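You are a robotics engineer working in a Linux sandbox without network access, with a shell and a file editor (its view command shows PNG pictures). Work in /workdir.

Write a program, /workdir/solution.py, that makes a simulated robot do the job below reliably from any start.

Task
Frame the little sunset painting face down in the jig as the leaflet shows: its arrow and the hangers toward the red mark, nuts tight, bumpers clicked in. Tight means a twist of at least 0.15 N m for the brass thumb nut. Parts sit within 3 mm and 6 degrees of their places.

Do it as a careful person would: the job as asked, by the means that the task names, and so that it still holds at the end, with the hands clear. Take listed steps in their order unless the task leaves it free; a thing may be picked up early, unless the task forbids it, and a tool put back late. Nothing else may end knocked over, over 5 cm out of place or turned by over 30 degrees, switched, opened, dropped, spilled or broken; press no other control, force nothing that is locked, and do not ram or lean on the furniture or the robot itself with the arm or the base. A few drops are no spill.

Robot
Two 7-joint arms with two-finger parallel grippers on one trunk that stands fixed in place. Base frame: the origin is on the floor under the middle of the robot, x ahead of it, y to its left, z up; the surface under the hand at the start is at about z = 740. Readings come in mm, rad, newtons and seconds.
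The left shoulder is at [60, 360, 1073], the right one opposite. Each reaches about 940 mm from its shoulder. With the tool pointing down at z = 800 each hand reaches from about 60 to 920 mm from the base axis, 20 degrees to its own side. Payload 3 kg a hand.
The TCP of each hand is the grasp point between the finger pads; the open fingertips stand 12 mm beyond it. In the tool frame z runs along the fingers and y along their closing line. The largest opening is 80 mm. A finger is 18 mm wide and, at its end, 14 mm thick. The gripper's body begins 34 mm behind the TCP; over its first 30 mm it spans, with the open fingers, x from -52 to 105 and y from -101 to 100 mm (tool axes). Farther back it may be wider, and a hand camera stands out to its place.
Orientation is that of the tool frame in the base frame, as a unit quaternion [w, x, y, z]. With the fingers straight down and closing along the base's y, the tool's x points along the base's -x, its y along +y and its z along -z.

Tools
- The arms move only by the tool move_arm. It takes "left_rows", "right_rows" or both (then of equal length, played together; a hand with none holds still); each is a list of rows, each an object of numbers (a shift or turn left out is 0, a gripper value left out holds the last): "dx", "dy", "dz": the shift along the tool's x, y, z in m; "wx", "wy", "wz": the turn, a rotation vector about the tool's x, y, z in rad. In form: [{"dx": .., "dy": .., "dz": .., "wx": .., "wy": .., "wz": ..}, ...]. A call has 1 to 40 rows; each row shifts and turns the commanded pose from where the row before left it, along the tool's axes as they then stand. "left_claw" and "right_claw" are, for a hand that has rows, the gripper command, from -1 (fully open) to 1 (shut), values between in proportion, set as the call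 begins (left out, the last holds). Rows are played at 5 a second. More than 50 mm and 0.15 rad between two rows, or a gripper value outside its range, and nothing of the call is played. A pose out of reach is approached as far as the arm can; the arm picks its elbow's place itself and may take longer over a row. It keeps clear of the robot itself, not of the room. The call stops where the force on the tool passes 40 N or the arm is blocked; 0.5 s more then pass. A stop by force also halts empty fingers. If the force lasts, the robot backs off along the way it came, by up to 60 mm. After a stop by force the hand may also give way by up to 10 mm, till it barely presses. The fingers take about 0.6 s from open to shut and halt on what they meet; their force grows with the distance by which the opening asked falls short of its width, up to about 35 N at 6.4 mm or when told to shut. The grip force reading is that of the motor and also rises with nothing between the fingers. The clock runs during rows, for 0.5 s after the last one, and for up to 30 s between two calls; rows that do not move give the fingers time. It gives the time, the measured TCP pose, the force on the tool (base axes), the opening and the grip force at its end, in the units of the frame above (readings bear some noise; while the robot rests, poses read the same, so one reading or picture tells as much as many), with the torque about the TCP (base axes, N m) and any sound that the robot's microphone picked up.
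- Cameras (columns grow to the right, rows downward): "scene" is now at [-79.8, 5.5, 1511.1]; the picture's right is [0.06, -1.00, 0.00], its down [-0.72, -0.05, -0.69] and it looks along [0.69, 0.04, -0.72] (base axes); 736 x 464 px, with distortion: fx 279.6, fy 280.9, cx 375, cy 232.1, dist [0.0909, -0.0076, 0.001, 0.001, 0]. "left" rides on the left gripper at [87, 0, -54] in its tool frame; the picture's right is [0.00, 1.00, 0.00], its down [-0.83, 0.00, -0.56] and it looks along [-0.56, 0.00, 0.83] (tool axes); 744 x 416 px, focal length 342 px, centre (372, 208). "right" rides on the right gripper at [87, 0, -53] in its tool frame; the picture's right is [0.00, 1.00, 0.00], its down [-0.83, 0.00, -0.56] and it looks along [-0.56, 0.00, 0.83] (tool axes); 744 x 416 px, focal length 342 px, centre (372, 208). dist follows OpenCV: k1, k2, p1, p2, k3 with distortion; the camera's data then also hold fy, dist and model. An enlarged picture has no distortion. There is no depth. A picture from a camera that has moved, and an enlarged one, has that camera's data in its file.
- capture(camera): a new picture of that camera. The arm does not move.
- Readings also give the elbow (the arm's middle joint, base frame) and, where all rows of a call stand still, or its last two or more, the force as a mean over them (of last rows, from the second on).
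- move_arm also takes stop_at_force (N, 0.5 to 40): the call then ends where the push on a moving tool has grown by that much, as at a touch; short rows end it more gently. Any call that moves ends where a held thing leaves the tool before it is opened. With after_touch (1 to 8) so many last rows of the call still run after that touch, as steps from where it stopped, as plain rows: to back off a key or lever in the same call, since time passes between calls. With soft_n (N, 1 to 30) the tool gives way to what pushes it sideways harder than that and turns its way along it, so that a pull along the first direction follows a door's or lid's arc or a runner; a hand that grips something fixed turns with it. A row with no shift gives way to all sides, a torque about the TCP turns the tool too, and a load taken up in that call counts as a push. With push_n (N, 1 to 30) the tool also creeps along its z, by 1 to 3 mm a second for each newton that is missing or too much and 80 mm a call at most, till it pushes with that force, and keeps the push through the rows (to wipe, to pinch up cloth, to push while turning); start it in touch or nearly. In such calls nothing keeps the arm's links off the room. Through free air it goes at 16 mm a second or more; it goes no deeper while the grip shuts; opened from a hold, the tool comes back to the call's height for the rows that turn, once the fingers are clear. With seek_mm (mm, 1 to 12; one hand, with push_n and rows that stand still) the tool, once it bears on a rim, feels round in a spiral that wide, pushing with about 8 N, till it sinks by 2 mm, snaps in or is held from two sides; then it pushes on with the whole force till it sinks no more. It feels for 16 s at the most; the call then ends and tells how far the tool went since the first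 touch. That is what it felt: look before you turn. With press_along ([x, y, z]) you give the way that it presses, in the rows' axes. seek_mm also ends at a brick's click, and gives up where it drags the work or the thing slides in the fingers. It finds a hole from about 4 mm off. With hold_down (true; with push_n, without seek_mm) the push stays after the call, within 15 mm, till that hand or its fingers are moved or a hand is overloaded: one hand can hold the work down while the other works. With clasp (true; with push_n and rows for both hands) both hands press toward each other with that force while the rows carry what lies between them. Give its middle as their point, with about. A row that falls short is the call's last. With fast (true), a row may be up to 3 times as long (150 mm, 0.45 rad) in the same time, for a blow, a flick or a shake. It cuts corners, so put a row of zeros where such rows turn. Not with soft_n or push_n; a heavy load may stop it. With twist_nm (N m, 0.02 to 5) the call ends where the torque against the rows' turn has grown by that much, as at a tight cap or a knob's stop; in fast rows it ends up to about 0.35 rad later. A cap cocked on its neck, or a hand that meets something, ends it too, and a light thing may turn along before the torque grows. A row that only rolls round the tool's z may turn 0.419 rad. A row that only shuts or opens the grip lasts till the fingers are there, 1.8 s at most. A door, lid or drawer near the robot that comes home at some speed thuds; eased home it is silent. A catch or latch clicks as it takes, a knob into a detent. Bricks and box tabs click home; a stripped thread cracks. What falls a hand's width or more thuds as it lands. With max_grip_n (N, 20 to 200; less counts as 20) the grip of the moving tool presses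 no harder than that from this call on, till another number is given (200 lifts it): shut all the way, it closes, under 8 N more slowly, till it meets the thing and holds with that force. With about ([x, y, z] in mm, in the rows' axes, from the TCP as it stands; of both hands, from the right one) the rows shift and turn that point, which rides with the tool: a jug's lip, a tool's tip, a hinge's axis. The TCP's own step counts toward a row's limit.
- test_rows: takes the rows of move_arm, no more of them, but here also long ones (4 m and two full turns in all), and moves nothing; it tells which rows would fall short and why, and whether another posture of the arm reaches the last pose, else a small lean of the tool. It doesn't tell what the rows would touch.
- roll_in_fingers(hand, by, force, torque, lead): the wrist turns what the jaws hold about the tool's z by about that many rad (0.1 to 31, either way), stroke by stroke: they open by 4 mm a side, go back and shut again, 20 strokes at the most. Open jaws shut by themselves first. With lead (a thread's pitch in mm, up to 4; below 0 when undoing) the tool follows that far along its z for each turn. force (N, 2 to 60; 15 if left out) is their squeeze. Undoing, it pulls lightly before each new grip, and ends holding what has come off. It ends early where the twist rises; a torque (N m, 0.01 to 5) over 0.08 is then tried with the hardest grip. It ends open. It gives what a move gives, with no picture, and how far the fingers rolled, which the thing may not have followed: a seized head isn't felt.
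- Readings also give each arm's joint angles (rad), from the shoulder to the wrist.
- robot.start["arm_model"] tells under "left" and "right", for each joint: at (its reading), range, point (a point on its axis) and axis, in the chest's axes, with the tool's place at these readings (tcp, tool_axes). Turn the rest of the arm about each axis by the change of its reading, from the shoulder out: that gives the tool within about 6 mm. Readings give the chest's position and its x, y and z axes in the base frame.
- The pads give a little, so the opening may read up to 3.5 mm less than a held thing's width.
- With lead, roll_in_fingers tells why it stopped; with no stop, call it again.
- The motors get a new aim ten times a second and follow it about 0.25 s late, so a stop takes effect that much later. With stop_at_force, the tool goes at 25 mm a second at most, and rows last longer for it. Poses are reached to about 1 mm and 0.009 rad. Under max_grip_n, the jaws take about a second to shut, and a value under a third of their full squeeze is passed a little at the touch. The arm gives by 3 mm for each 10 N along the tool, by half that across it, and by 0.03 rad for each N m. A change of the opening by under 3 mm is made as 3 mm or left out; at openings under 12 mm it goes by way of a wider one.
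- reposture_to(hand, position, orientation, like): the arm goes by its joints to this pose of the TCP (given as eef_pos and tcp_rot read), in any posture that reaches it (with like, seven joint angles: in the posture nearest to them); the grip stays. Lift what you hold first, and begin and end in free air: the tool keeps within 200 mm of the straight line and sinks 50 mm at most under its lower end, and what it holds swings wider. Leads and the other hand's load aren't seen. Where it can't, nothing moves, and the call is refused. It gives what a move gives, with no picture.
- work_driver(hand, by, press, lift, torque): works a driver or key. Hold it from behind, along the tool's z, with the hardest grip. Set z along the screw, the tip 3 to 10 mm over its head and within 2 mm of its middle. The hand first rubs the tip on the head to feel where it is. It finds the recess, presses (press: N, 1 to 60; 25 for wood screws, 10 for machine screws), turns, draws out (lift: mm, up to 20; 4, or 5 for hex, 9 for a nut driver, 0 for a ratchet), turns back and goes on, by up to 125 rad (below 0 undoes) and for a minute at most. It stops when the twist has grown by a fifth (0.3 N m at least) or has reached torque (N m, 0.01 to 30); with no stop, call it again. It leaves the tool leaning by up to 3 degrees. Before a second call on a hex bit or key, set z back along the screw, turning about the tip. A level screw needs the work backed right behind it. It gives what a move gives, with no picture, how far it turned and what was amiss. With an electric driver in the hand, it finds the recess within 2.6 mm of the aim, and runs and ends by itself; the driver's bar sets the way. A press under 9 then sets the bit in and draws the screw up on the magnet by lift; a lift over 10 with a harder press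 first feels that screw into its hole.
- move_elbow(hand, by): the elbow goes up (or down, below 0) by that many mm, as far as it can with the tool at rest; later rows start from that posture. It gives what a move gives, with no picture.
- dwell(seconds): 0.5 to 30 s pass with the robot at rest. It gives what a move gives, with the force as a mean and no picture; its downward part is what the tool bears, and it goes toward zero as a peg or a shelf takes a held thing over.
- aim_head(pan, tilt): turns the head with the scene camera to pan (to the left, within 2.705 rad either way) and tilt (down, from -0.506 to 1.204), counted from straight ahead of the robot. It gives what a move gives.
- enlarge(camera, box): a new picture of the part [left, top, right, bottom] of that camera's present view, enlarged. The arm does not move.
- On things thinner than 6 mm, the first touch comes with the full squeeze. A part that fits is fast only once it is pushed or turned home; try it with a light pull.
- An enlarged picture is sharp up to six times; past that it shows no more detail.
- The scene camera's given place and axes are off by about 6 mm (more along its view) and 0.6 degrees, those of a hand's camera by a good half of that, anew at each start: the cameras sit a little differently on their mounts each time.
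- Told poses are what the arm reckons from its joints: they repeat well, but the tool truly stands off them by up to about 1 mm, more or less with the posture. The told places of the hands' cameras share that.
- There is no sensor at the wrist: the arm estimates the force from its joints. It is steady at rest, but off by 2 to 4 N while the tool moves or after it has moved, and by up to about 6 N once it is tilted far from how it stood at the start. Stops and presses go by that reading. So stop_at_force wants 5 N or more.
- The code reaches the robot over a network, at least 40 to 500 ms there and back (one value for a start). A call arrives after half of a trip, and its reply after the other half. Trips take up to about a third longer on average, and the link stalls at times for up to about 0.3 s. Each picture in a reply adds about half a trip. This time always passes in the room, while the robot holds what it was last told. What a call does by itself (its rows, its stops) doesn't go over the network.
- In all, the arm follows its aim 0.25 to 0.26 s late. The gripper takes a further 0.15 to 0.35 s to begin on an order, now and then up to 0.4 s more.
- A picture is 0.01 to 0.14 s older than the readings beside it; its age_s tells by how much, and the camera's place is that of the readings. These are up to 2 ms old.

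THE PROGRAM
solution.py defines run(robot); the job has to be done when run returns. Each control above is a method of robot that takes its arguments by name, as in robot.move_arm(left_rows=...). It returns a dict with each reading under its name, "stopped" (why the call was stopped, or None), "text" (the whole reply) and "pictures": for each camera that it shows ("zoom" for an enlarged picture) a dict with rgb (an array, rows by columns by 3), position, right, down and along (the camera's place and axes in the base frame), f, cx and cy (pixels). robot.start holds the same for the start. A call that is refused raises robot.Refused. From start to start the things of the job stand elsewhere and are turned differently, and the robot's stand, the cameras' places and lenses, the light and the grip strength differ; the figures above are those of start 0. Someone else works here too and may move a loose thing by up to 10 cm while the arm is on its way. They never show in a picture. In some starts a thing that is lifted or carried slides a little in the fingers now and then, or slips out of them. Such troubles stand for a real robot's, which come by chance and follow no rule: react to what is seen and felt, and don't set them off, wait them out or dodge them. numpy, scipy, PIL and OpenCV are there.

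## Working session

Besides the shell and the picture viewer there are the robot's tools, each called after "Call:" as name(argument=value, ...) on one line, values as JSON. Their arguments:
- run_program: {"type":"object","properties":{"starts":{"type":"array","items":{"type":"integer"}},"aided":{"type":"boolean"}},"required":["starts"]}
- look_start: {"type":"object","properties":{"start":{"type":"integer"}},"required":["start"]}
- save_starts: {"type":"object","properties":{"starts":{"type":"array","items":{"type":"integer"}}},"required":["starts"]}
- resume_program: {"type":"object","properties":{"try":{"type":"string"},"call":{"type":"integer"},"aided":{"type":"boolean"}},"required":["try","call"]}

Start 0 reads:
time_s: 0.0
left_eef_pos: [447.7, 324.0, 996.7]
left_tcp_rot: [0.0, 0.001, 1.0, 0.0]
left_wrist_force: [0.0, 0.0, 0.0]
left_ft_torque: [0.0, 0.0, 0.0]
left_grip_width: 79.9
left_finger_force: 0.0
left_joint angles: [0.016, -0.382, 0.079, 2.677, 0.038, 0.845, 0.061]
left_elbow: [19.0, 354.0, 1396.8]
right_eef_pos: [518.2, -137.1, 1025.7]
right_tcp_rot: [0.0, 0.0, 1.0, 0.0]
right_wrist_force: [0.0, 0.0, 0.0]
right_ft_torque: [0.0, 0.0, 0.0]
right_grip_width: 79.9
right_finger_force: 0.0
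right_joint angles: [0.356, -0.061, 0.096, 2.265, 0.007, 0.937, 0.449]
right_elbow: [116.0, -330.9, 1392.9]
chest position: [0.1, -0.2, 1072.9]
chest axes: [[1.0, -0.0002, 0.0], [0.0002, 1.0, 0.0], [0.0, 0.0, 1.0]]
head pan, tilt: [0.065, 0.806]
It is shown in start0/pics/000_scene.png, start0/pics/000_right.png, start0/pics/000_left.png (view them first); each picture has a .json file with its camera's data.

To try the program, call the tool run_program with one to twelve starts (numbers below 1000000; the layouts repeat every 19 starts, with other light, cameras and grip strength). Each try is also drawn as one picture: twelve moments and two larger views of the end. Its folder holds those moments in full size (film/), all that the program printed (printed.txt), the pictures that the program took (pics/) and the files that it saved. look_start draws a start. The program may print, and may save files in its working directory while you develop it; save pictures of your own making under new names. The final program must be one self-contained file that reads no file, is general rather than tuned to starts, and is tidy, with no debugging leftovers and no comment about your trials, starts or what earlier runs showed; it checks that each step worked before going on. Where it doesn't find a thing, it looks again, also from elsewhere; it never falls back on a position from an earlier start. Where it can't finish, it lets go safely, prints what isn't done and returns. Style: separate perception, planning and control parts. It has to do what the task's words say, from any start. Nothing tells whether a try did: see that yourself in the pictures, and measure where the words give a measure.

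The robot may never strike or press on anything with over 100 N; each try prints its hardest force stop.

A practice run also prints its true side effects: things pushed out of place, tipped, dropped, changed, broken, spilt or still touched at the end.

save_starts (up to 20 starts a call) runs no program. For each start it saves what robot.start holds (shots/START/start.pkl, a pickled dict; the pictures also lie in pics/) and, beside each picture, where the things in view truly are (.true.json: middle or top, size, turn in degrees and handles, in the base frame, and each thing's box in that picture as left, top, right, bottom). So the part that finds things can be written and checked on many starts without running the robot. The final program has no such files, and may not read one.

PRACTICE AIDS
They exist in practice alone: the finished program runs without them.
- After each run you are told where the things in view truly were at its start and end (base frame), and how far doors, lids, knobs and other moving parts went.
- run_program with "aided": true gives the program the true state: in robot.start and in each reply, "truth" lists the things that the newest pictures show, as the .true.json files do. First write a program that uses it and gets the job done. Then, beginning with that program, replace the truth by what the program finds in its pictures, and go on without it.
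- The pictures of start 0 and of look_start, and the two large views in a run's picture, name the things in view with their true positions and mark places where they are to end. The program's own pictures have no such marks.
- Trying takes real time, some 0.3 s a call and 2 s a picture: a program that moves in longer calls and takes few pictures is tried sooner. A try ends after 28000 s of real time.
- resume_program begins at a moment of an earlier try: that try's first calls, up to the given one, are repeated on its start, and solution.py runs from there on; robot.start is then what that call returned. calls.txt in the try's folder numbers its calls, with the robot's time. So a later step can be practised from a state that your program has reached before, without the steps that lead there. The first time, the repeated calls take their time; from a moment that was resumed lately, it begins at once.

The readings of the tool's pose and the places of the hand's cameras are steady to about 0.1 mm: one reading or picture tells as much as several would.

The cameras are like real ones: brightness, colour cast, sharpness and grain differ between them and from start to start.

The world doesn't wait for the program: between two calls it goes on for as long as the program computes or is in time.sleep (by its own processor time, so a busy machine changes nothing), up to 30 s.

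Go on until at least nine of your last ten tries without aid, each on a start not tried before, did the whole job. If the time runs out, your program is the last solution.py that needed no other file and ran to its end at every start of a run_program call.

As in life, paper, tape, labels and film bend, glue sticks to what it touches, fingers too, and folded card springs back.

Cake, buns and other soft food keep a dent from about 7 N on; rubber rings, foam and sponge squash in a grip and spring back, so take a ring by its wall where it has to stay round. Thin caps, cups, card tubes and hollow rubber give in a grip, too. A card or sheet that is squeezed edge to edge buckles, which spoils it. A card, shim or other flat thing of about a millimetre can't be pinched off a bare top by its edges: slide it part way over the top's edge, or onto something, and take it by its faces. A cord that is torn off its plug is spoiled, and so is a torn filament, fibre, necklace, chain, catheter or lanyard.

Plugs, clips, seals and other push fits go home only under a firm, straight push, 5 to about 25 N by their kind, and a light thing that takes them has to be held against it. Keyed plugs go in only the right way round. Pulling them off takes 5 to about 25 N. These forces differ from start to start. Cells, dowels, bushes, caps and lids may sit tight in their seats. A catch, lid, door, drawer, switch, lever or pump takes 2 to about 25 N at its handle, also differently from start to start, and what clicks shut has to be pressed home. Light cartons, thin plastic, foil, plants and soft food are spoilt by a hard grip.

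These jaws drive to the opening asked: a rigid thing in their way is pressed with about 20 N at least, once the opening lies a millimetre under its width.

```bash
cd /workdir; ls -laR . | head -50; cat start0/pics/*.json; nproc; free -g; python3 -c "import cv2, scipy, numpy; print(cv2.__version__, scipy.__version__, numpy.__version__)"
```

```text
.:
total 16
drwxr-xr-x  4 agent agent 4096 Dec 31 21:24 .
drwxr-xr-x 22 root  root  4096 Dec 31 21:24 ..
drwxr-xr-x  2 agent agent 4096 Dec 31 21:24 pics
drwxr-xr-x  3 agent agent 4096 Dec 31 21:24 start0

./pics:
total 8
drwxr-xr-x 2 agent agent 4096 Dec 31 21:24 .
drwxr-xr-x 4 agent agent 4096 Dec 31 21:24 ..

./start0:
total 12
drwxr-xr-x 3 agent agent 4096 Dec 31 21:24 .
drwxr-xr-x 4 agent agent 4096 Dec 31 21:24 ..
drwxr-xr-x 2 agent agent 4096 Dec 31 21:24 pics

./start0/pics:
total 1352
drwxr-xr-x 2 agent agent   4096 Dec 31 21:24 .
drwxr-xr-x 3 agent agent   4096 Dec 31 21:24 ..
-rw-r--r-- 1 agent agent    194 Jan  1  1970 000_left.json
-rw-r--r-- 1 agent agent 427850 Jan  1  1970 000_left.png
-rw-r--r-- 1 agent agent    196 Jan  1  1970 000_right.json
-rw-r--r-- 1 agent agent 403481 Jan  1  1970 000_right.png
-rw-r--r-- 1 agent agent    270 Jan  1  1970 000_scene.json
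-rw-r--r-- 1 agent agent 525560 Jan  1  1970 000_scene.png
{"position": [360.6, 324.2, 1050.7], "right": [0.001, 1.0, -0.0001], "down": [0.8267, -0.0008, 0.5627], "along": [0.5627, -0.0007, -0.8267], "f": 341.5, "cx": 372.0, "cy": 208.0, "age_s": 0.113}{"position": [431.3, -137.1, 1079.0], "right": [0.0009, 1.0, -0.0004], "down": [0.8262, -0.0005, 0.5633], "along": [0.5633, -0.0008, -0.8262], "f": 341.5, "cx": 372.0, "cy": 208.0, "age_s": 0.105}{"position": [-79.8, 5.5, 1511.1], "right": [0.0641, -0.9979, 0.0], "down": [-0.7202, -0.0462, -0.6922], "along": [0.6908, 0.0444, -0.7217], "f": 279.6, "cx": 375.0, "cy": 232.1, "fy": 280.9, "dist": [0.0909, -0.0076, 0.001, 0.001, 0], "model": "radial", "age_s": 0.114}2
               total        used        free      shared  buff/cache   available
Mem:               3           0           3           0           0           3
Swap:              0           0           0
4.12.0 1.16.1 2.3.5
```

View /workdir/start0/pics/000_scene.png

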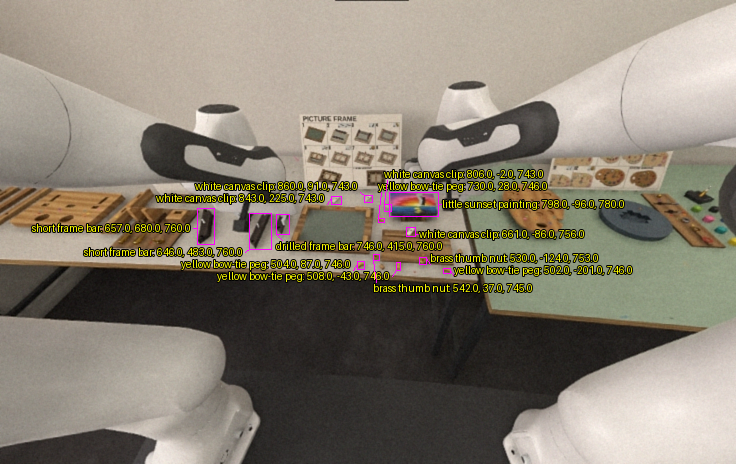

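View /workdir/start0/pics/000_right.png

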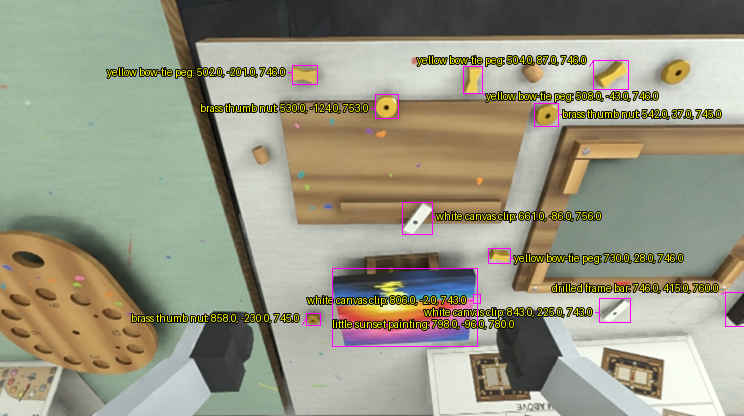

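View /workdir/start0/pics/000_left.png

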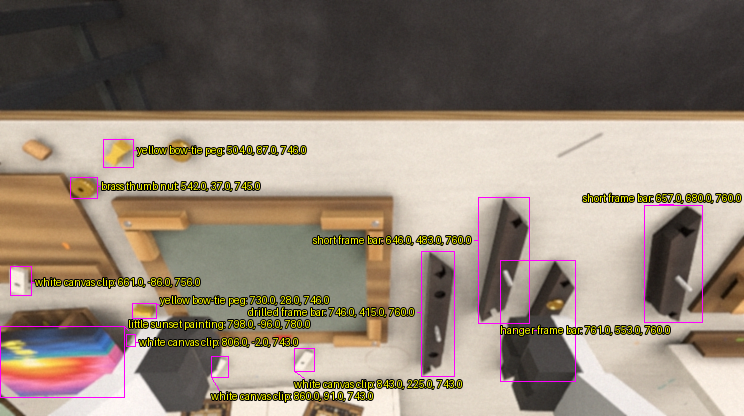

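Call:
save_starts(starts=[0,1,2,3,4,5,6,7,8,9,10,11,12,13,14,15,16,17,18])

```text
shots/0: start.pkl, pics/000_scene.true.json, pics/000_right.true.json, pics/000_left.true.json
shots/1: start.pkl, pics/000_scene.true.json, pics/000_right.true.json, pics/000_left.true.json
shots/2: start.pkl, pics/000_scene.true.json, pics/000_right.true.json, pics/000_left.true.json
shots/3: start.pkl, pics/000_scene.true.json, pics/000_right.true.json, pics/000_left.true.json
shots/4: start.pkl, pics/000_scene.true.json, pics/000_right.true.json, pics/000_left.true.json
shots/5: start.pkl, pics/000_scene.true.json, pics/000_right.true.json, pics/000_left.true.json
shots/6: start.pkl, pics/000_scene.true.json, pics/000_right.true.json, pics/000_left.true.json
shots/7: start.pkl, pics/000_scene.true.json, pics/000_right.true.json, pics/000_left.true.json
shots/8: start.pkl, pics/000_scene.true.json, pics/000_right.true.json, pics/000_left.true.json
shots/9: start.pkl, pics/000_scene.true.json, pics/000_right.true.json, pics/000_left.true.json
shots/10: start.pkl, pics/000_scene.true.json, pics/000_right.true.json, pics/000_left.true.json
shots/11: start.pkl, pics/000_scene.true.json, pics/000_right.true.json, pics/000_left.true.json
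shots/12: start.pkl, pics/000_scene.true.json, pics/000_right.true.json, pics/000_left.true.json
shots/13: start.pkl, pics/000_scene.true.json, pics/000_right.true.json, pics/000_left.true.json
shots/14: start.pkl, pics/000_scene.true.json, pics/000_right.true.json, pics/000_left.true.json
shots/15: start.pkl, pics/000_scene.true.json, pics/000_right.true.json, pics/000_left.true.json
shots/16: start.pkl, pics/000_scene.true.json, pics/000_right.true.json, pics/000_left.true.json
shots/17: start.pkl, pics/000_scene.true.json, pics/000_right.true.json, pics/000_left.true.json
shots/18: start.pkl, pics/000_scene.true.json, pics/000_right.true.json, pics/000_left.true.json
```

```bash
cd /workdir; cat > solution.py <<'E'
import numpy as np, pickle
from PIL import Image
def run(robot):
    s=robot.start
    print({k:v for k,v in s.items() if k not in('pictures',)})
    r=robot.enlarge(camera='scene',box=[290,105,415,195])
    print(r.keys()); print(r['text'])
    r=robot.enlarge(camera='scene',box=[280,180,400,260])
    r=robot.enlarge(camera='scene',box=[370,180,490,280])
    r=robot.enlarge(camera='scene',box=[180,180,300,260])
E
```

```text
(no output)
```

Call:
run_program(starts=[0], aided=true)

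```text
start 0: the program ran to its end; ended at 1 s after 4 calls; force stops 0; side effects: none; picture: runs/002_start0/film.png
truly, at the start (base frame, mm): hanger frame bar middle [761.0, 553.0, 760.0], turned -4.0 degrees; drilled frame bar middle [746.0, 415.0, 760.0], turned 2.0 degrees; short frame bar middle [646.0, 483.0, 760.0], turned 1.0 degrees; short frame bar middle [657.0, 680.0, 760.0], turned -160.0 degrees; yellow bow-tie peg middle [730.0, 28.0, 746.0], turned -102.0 degrees; white canvas clip middle [843.0, 225.0, 743.0], turned 60.0 degrees; yellow bow-tie peg middle [508.0, -43.0, 746.0], turned -2.0 degrees; white canvas clip middle [661.0, -86.0, 756.0], turned 61.0 degrees; yellow bow-tie peg middle [504.0, 87.0, 746.0], turned -48.0 degrees; white canvas clip middle [806.0, -2.0, 743.0], turned -48.0 degrees; yellow bow-tie peg middle [502.0, -201.0, 746.0], turned 83.0 degrees; white canvas clip middle [860.0, 91.0, 743.0], turned 56.0 degrees; little sunset painting middle [798.0, -96.0, 780.0], turned -86.0 degrees; brass thumb nut middle [542.0, 37.0, 745.0], turned -169.0 degrees; brass thumb nut middle [530.0, -124.0, 753.0], turned -139.0 degrees; brass thumb nut middle [858.0, -230.0, 745.0], turned 33.0 degrees
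truly, at the end (base frame, mm): hanger frame bar middle [761.0, 553.0, 760.0], turned -4.0 degrees; drilled frame bar middle [746.0, 415.0, 760.0], turned 2.0 degrees; short frame bar middle [646.0, 483.0, 760.0], turned 1.0 degrees; short frame bar middle [657.0, 680.0, 760.0], turned -160.0 degrees; yellow bow-tie peg middle [730.0, 28.0, 746.0], turned -102.0 degrees; white canvas clip middle [843.0, 225.0, 743.0], turned 60.0 degrees; yellow bow-tie peg middle [508.0, -43.0, 746.0], turned -2.0 degrees; white canvas clip middle [661.0, -86.0, 756.0], turned 61.0 degrees; yellow bow-tie peg middle [504.0, 87.0, 746.0], turned -48.0 degrees; white canvas clip middle [806.0, -2.0, 743.0], turned -48.0 degrees; yellow bow-tie peg middle [502.0, -201.0, 746.0], turned 83.0 degrees; white canvas clip middle [860.0, 91.0, 743.0], turned 56.0 degrees; little sunset painting middle [798.0, -96.0, 780.0], turned -86.0 degrees; brass thumb nut middle [542.0, 37.0, 745.0], turned -169.0 degrees; brass thumb nut middle [530.0, -124.0, 753.0], turned -139.0 degrees; brass thumb nut middle [858.0, -230.0, 745.0], turned 33.0 degrees
.0, 13.0], 'yaw': 83.0, 'tilt': 0, 'foot_top_z': [740.0, 753.0]}, {'name': 'white canvas clip', 'centre': [860.0, 91.0, 743.0], 'size': [14.0, 42.0, 11.0], 'yaw': 56.0, 'tilt': 7, 'foot_top_z': [735.0, 751.0]}, {'name': 'little sunset painting', 'centre': [798.0, -96.0, 780.0], 'size': [178.0, 127.0, 16.0], 'yaw': -86.0, 'tilt': 0, 'foot_top_z': [772.0, 788.0]}, {'name': 'brass thumb nut', 'centre': [542.0, 37.0, 745.0], 'size': [22.0, 22.0, 11.0], 'yaw': -169.0, 'tilt': 0, 'foot_top_z': [740.0, 751.0]}, {'name': 'brass thumb nut', 'centre': [530.0, -124.0, 753.0], 'size': [22.0, 22.0, 11.0], 'yaw': -139.0, 'tilt': 0, 'foot_top_z': [748.0, 759.0]},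 {'name': 'brass thumb nut', 'centre': [858.0, -230.0, 745.0], 'size': [22.0, 22.0, 11.0], 'yaw': 33.0, 'tilt': 0, 'foot_top_z': [740.0, 751.0]}], 'arm_model': {'left': {'at': [0.01553, -0.38135, 0.07837, 2.67716, 0.0384, 0.84526, 0.06178], 'range': [[-2.86234, 2.86234], [-1.72788, 1.72788], [-2.86234, 2.86234], [0.10472, 3.03687], [-2.86234, 2.86234], [-0.57596, 3.12414], [-3.64774, 2.07694]], 'point': [[60.0, 360.0, 0.0], [60.0, 360.0, 0.0], [-57.6, 361.8, 293.3], [18.6, 354.2, 323.9], [359.7, 329.7, 130.7], [359.7, 329.7, 130.7], [447.5, 324.2, 23.7]], 'axis': [[0.0, 0.0, -1.0], [0.0154, 0.9999, 0.0], [0.3722, -0.0058, -0.9281], [0.0881, 0.9957, 0.0292], [-0.7466, 0.0466, 0.6636], [0.0627, 0.998, 0.0004], [0.0001, -0.0004, 1.0]], 'slides': [False, False, False, False, False, False, False], 'tcp': [447.5, 324.2, -76.3], 'tool_axes': [[-1.0, 0.0009, 0.0001], [0.0009, 1.0, 0.0004], [-0.0001, 0.0004, -1.0]]}, 'right': {'at': [0.35517, -0.06074, 0.09669, 2.26456, 0.0075, 0.93689, 0.44785], 'range': [[-2.86234, 2.86234], [-1.72788, 1.72788], [-2.86234, 2.86234], [0.10472, 3.03687], [-2.86234, 2.86234], [-0.57596, 3.12414], [-3.64774, 2.07694]], 'point': [[60.0, -360.0, 0.0], [60.0, -360.0, 0.0], [42.0, -366.7, 315.4], [116.1, -330.7, 320.4], [438.9, -175.1, 159.6], [438.9, -175.1, 159.6], [518.3, -137.0, 52.7]], 'axis': [[0.0, 0.0, 1.0], [-0.3478, 0.9376, 0.0], [-0.0569, -0.0211, 0.9982], [-0.4365, 0.8997, -0.0059], [0.7267, 0.3488, -0.5919], [-0.4326, 0.9016, 0.0002], [0.0003, 0.0004, -1.0]], 'slides': [False, False, False, False, False, False, False], 'tcp': [518.3, -137.0, -47.3], 'tool_axes': [[-1.0, 0.0006, -0.0003], [0.0006, 1.0, 0.0004], [0.0003, 0.0004, -1.0]]}}}
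dict_keys(['stopped', 'text', '5.25 times; it has an f, cx and cy of its own', 'truth', 'pictures'])
5.25 times; it has an f, cx and cy of its own
```

```bash
cd /workdir; ls -R runs/002_start0; cat runs/002_start0/calls.txt; head -c 3000 runs/002_start0/printed.txt; echo; cat shots/0/pics/000_scene.true.json
```

```text
runs/002_start0:
calls.txt
film
film.png
pics
printed.txt
solution.py

runs/002_start0/film:
00_0s.png
01_0s.png
02_0s.png
03_0s.png
04_0s.png
05_0s.png
06_1s.png
07_1s.png
08_1s.png
09_1s.png
10_1s.png
11_1s.png

runs/002_start0/pics:
000_left.json
000_left.png
000_right.json
000_right.png
000_scene.json
000_scene.png
001_zoom.json
001_zoom.png
002_zoom.json
002_zoom.png
003_zoom.json
003_zoom.png
004_zoom.json
004_zoom.png
1 0.1 s enlarge
2 0.2 s enlarge
3 0.4 s enlarge
4 0.6 s enlarge
{'stopped': None, 'text': 'time_s: 0.0\nleft_eef_pos: [447.7, 324.0, 996.7]\nleft_tcp_rot: [0.0, 0.001, 1.0, 0.0]\nleft_wrist_force: [0.0, 0.0, 0.0]\nleft_ft_torque: [0.0, 0.0, 0.0]\nleft_grip_width: 79.9\nleft_finger_force: 0.0\nleft_joint angles: [0.016, -0.382, 0.079, 2.677, 0.038, 0.845, 0.061]\nleft_elbow: [19.0, 354.0, 1396.8]\nright_eef_pos: [518.2, -137.1, 1025.7]\nright_tcp_rot: [0.0, 0.0, 1.0, 0.0]\nright_wrist_force: [0.0, 0.0, 0.0]\nright_ft_torque: [0.0, 0.0, 0.0]\nright_grip_width: 79.9\nright_finger_force: 0.0\nright_joint angles: [0.356, -0.061, 0.096, 2.265, 0.007, 0.937, 0.449]\nright_elbow: [116.0, -330.9, 1392.9]\nchest position: [0.1, -0.2, 1072.9]\nchest axes: [[1.0, -0.0002, 0.0], [0.0002, 1.0, 0.0], [0.0, 0.0, 1.0]]\nhead pan, tilt: [0.065, 0.806]', 'time_s': 0.0, 'left_eef_pos': [447.7, 324.0, 996.7], 'left_tcp_rot': [0.0, 0.001, 1.0, 0.0], 'left_wrist_force': [0.0, 0.0, 0.0], 'left_ft_torque': [0.0, 0.0, 0.0], 'left_grip_width': 79.9, 'left_finger_force':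 0.0, 'left_joint angles': [0.016, -0.382, 0.079, 2.677, 0.038, 0.845, 0.061], 'left_elbow': [19.0, 354.0, 1396.8], 'right_eef_pos': [518.2, -137.1, 1025.7], 'right_tcp_rot': [0.0, 0.0, 1.0, 0.0], 'right_wrist_force': [0.0, 0.0, 0.0], 'right_ft_torque': [0.0, 0.0, 0.0], 'right_grip_width': 79.9, 'right_finger_force': 0.0, 'right_joint angles': [0.356, -0.061, 0.096, 2.265, 0.007, 0.937, 0.449], 'right_elbow': [116.0, -330.9, 1392.9], 'chest position': [0.1, -0.2, 1072.9], 'chest axes': [[1.0, -0.0002, 0.0], [0.0002, 1.0, 0.0], [0.0, 0.0, 1.0]], 'head pan, tilt': [0.065, 0.806], 'truth': [{'name': 'hanger frame bar', 'centre': [761.0, 553.0, 760.0], 'size': [231.0, 32.0, 41.0], 'yaw': -4.0, 'tilt': 0, 'foot_top_z': [740.0, 781.0]}, {'name': 'drilled frame bar', 'centre': [746.0, 415.0, 760.0], 'size': [231.0, 32.0, 41.0], 'yaw': 2.0, 'tilt': 0, 'foot_top_z': [740.0, 781.0]}, {'name': 'short frame bar', 'centre': [646.0, 483.0, 760.0], 'size': [180.0, 32.0, 41.0], 'yaw': 1.0, 'tilt': 0, 'foot_top_z': [740.0, 781.0]}, {'name': 'short frame bar', 'centre': [657.0, 680.0, 760.0], 'size': [180.0, 32.0, 41.0], 'yaw': -160.0, 'tilt': 0, 'foot_top_z': [740.0, 781.0]}, {'name': 'yellow bow-tie peg', 'centre': [730.0, 28.0, 746.0], 'size': [22.0, 12.0, 13.0], 'yaw': -102.0, 'tilt': 0, 'foot_top_z': [740.0, 753.0]}, {'name': 'white canvas clip', 'centre': [843.0, 225.0, 743.0], 'size': [14.0, 42.0, 11.0], 'yaw': 60.0, 'tilt': 7, 'foot_top_z': [735.0, 751.0]}, {'name': 'yellow bow-tie peg', 'centre': [508.0, -43.0, 746.0], 'size': [22.0, 12.0, 13.0], 'yaw': -2.0, 'tilt': 0, 'foot_top_z': [740.0, 753.0]}, {'name': 'white canvas clip', 'centre': [661.0, -86.0, 756.0], 'size': [14.0, 42.0, 11.0], 'yaw': 61.0, 'tilt': 0, 'foot_top_z': [751.0, 762.0]}, {'name': 'yellow bow-tie peg', 'centre':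 [504.0, 87.0, 746.0], 'size': [22.0, 12.0, 13.0], 'yaw': -48.0, 'tilt': 0, 'foot_top_z': [740.0, 753.0]}, {'name': 'white canvas clip', 'centre': [806.0, -2.0, 743.0], 'size': [14.0, 42.0, 11.0], 'ya
{"time_s": 0.0, "things": [{"name": "hanger frame bar", "centre": [761.0, 553.0, 760.0], "size": [231.0, 32.0, 41.0], "yaw": -4.0, "tilt": 0, "foot_top_z": [740.0, 781.0]}, {"name": "drilled frame bar", "centre": [746.0, 415.0, 760.0], "size": [231.0, 32.0, 41.0], "yaw": 2.0, "tilt": 0, "foot_top_z": [740.0, 781.0], "box": [276, 214, 289, 234]}, {"name": "short frame bar", "centre": [646.0, 483.0, 760.0], "size": [180.0, 32.0, 41.0], "yaw": 1.0, "tilt": 0, "foot_top_z": [740.0, 781.0], "box": [249, 213, 271, 249]}, {"name": "short frame bar", "centre": [657.0, 680.0, 760.0], "size": [180.0, 32.0, 41.0], "yaw": -160.0, "tilt": 0, "foot_top_z": [740.0, 781.0], "box": [197, 208, 214, 244]}, {"name": "yellow bow-tie peg", "centre": [730.0, 28.0, 746.0], "size": [22.0, 12.0, 13.0], "yaw": -102.0, "tilt": 0, "foot_top_z": [740.0, 753.0], "box": [378, 218, 384, 222]}, {"name": "white canvas clip", "centre": [843.0, 225.0, 743.0], "size": [14.0, 42.0, 11.0], "yaw": 60.0, "tilt": 7, "foot_top_z": [735.0, 751.0], "box": [331, 196, 341, 204]}, {"name": "yellow bow-tie peg", "centre": [508.0, -43.0, 746.0], "size": [22.0, 12.0, 13.0], "yaw": -2.0, "tilt": 0, "foot_top_z": [740.0, 753.0], "box": [396, 262, 400, 270]}, {"name": "white canvas clip", "centre": [661.0, -86.0, 756.0], "size": [14.0, 42.0, 11.0], "yaw": 61.0, "tilt": 0, "foot_top_z": [751.0, 762.0], "box": [406, 227, 415, 236]}, {"name": "yellow bow-tie peg", "centre": [504.0, 87.0, 746.0], "size": [22.0, 12.0, 13.0], "yaw": -48.0, "tilt": 0, "foot_top_z": [740.0, 753.0], "box": [357, 261, 364, 269]}, {"name": "white canvas clip",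 "centre": [806.0, -2.0, 743.0], "size": [14.0, 42.0, 11.0], "yaw": -48.0, "tilt": 7, "foot_top_z": [735.0, 751.0], "box": [384, 204, 391, 211]}, {"name": "yellow bow-tie peg", "centre": [502.0, -201.0, 746.0], "size": [22.0, 12.0, 13.0], "yaw": 83.0, "tilt": 0, "foot_top_z": [740.0, 753.0], "box": [443, 268, 450, 273]}, {"name": "white canvas clip", "centre": [860.0, 91.0, 743.0], "size": [14.0, 42.0, 11.0], "yaw": 56.0, "tilt": 7, "foot_top_z": [735.0, 751.0], "box": [364, 195, 372, 202]}, {"name": "little sunset painting", "centre": [798.0, -96.0, 780.0], "size": [178.0, 127.0, 16.0], "yaw": -86.0, "tilt": 0, "foot_top_z": [772.0, 788.0], "box": [389, 192, 438, 216]}, {"name": "brass thumb nut", "centre": [542.0, 37.0, 745.0], "size": [22.0, 22.0, 11.0], "yaw": -169.0, "tilt": 0, "foot_top_z": [740.0, 751.0], "box": [373, 254, 379, 260]}, {"name": "brass thumb nut", "centre": [530.0, -124.0, 753.0], "size": [22.0, 22.0, 11.0], "yaw": -139.0, "tilt": 0, "foot_top_z": [748.0, 759.0], "box": [419, 257, 426, 264]}, {"name": "brass thumb nut", "centre": [858.0, -230.0, 745.0], "size": [22.0, 22.0, 11.0], "yaw": 33.0, "tilt": 0, "foot_top_z": [740.0, 751.0]}]}
```

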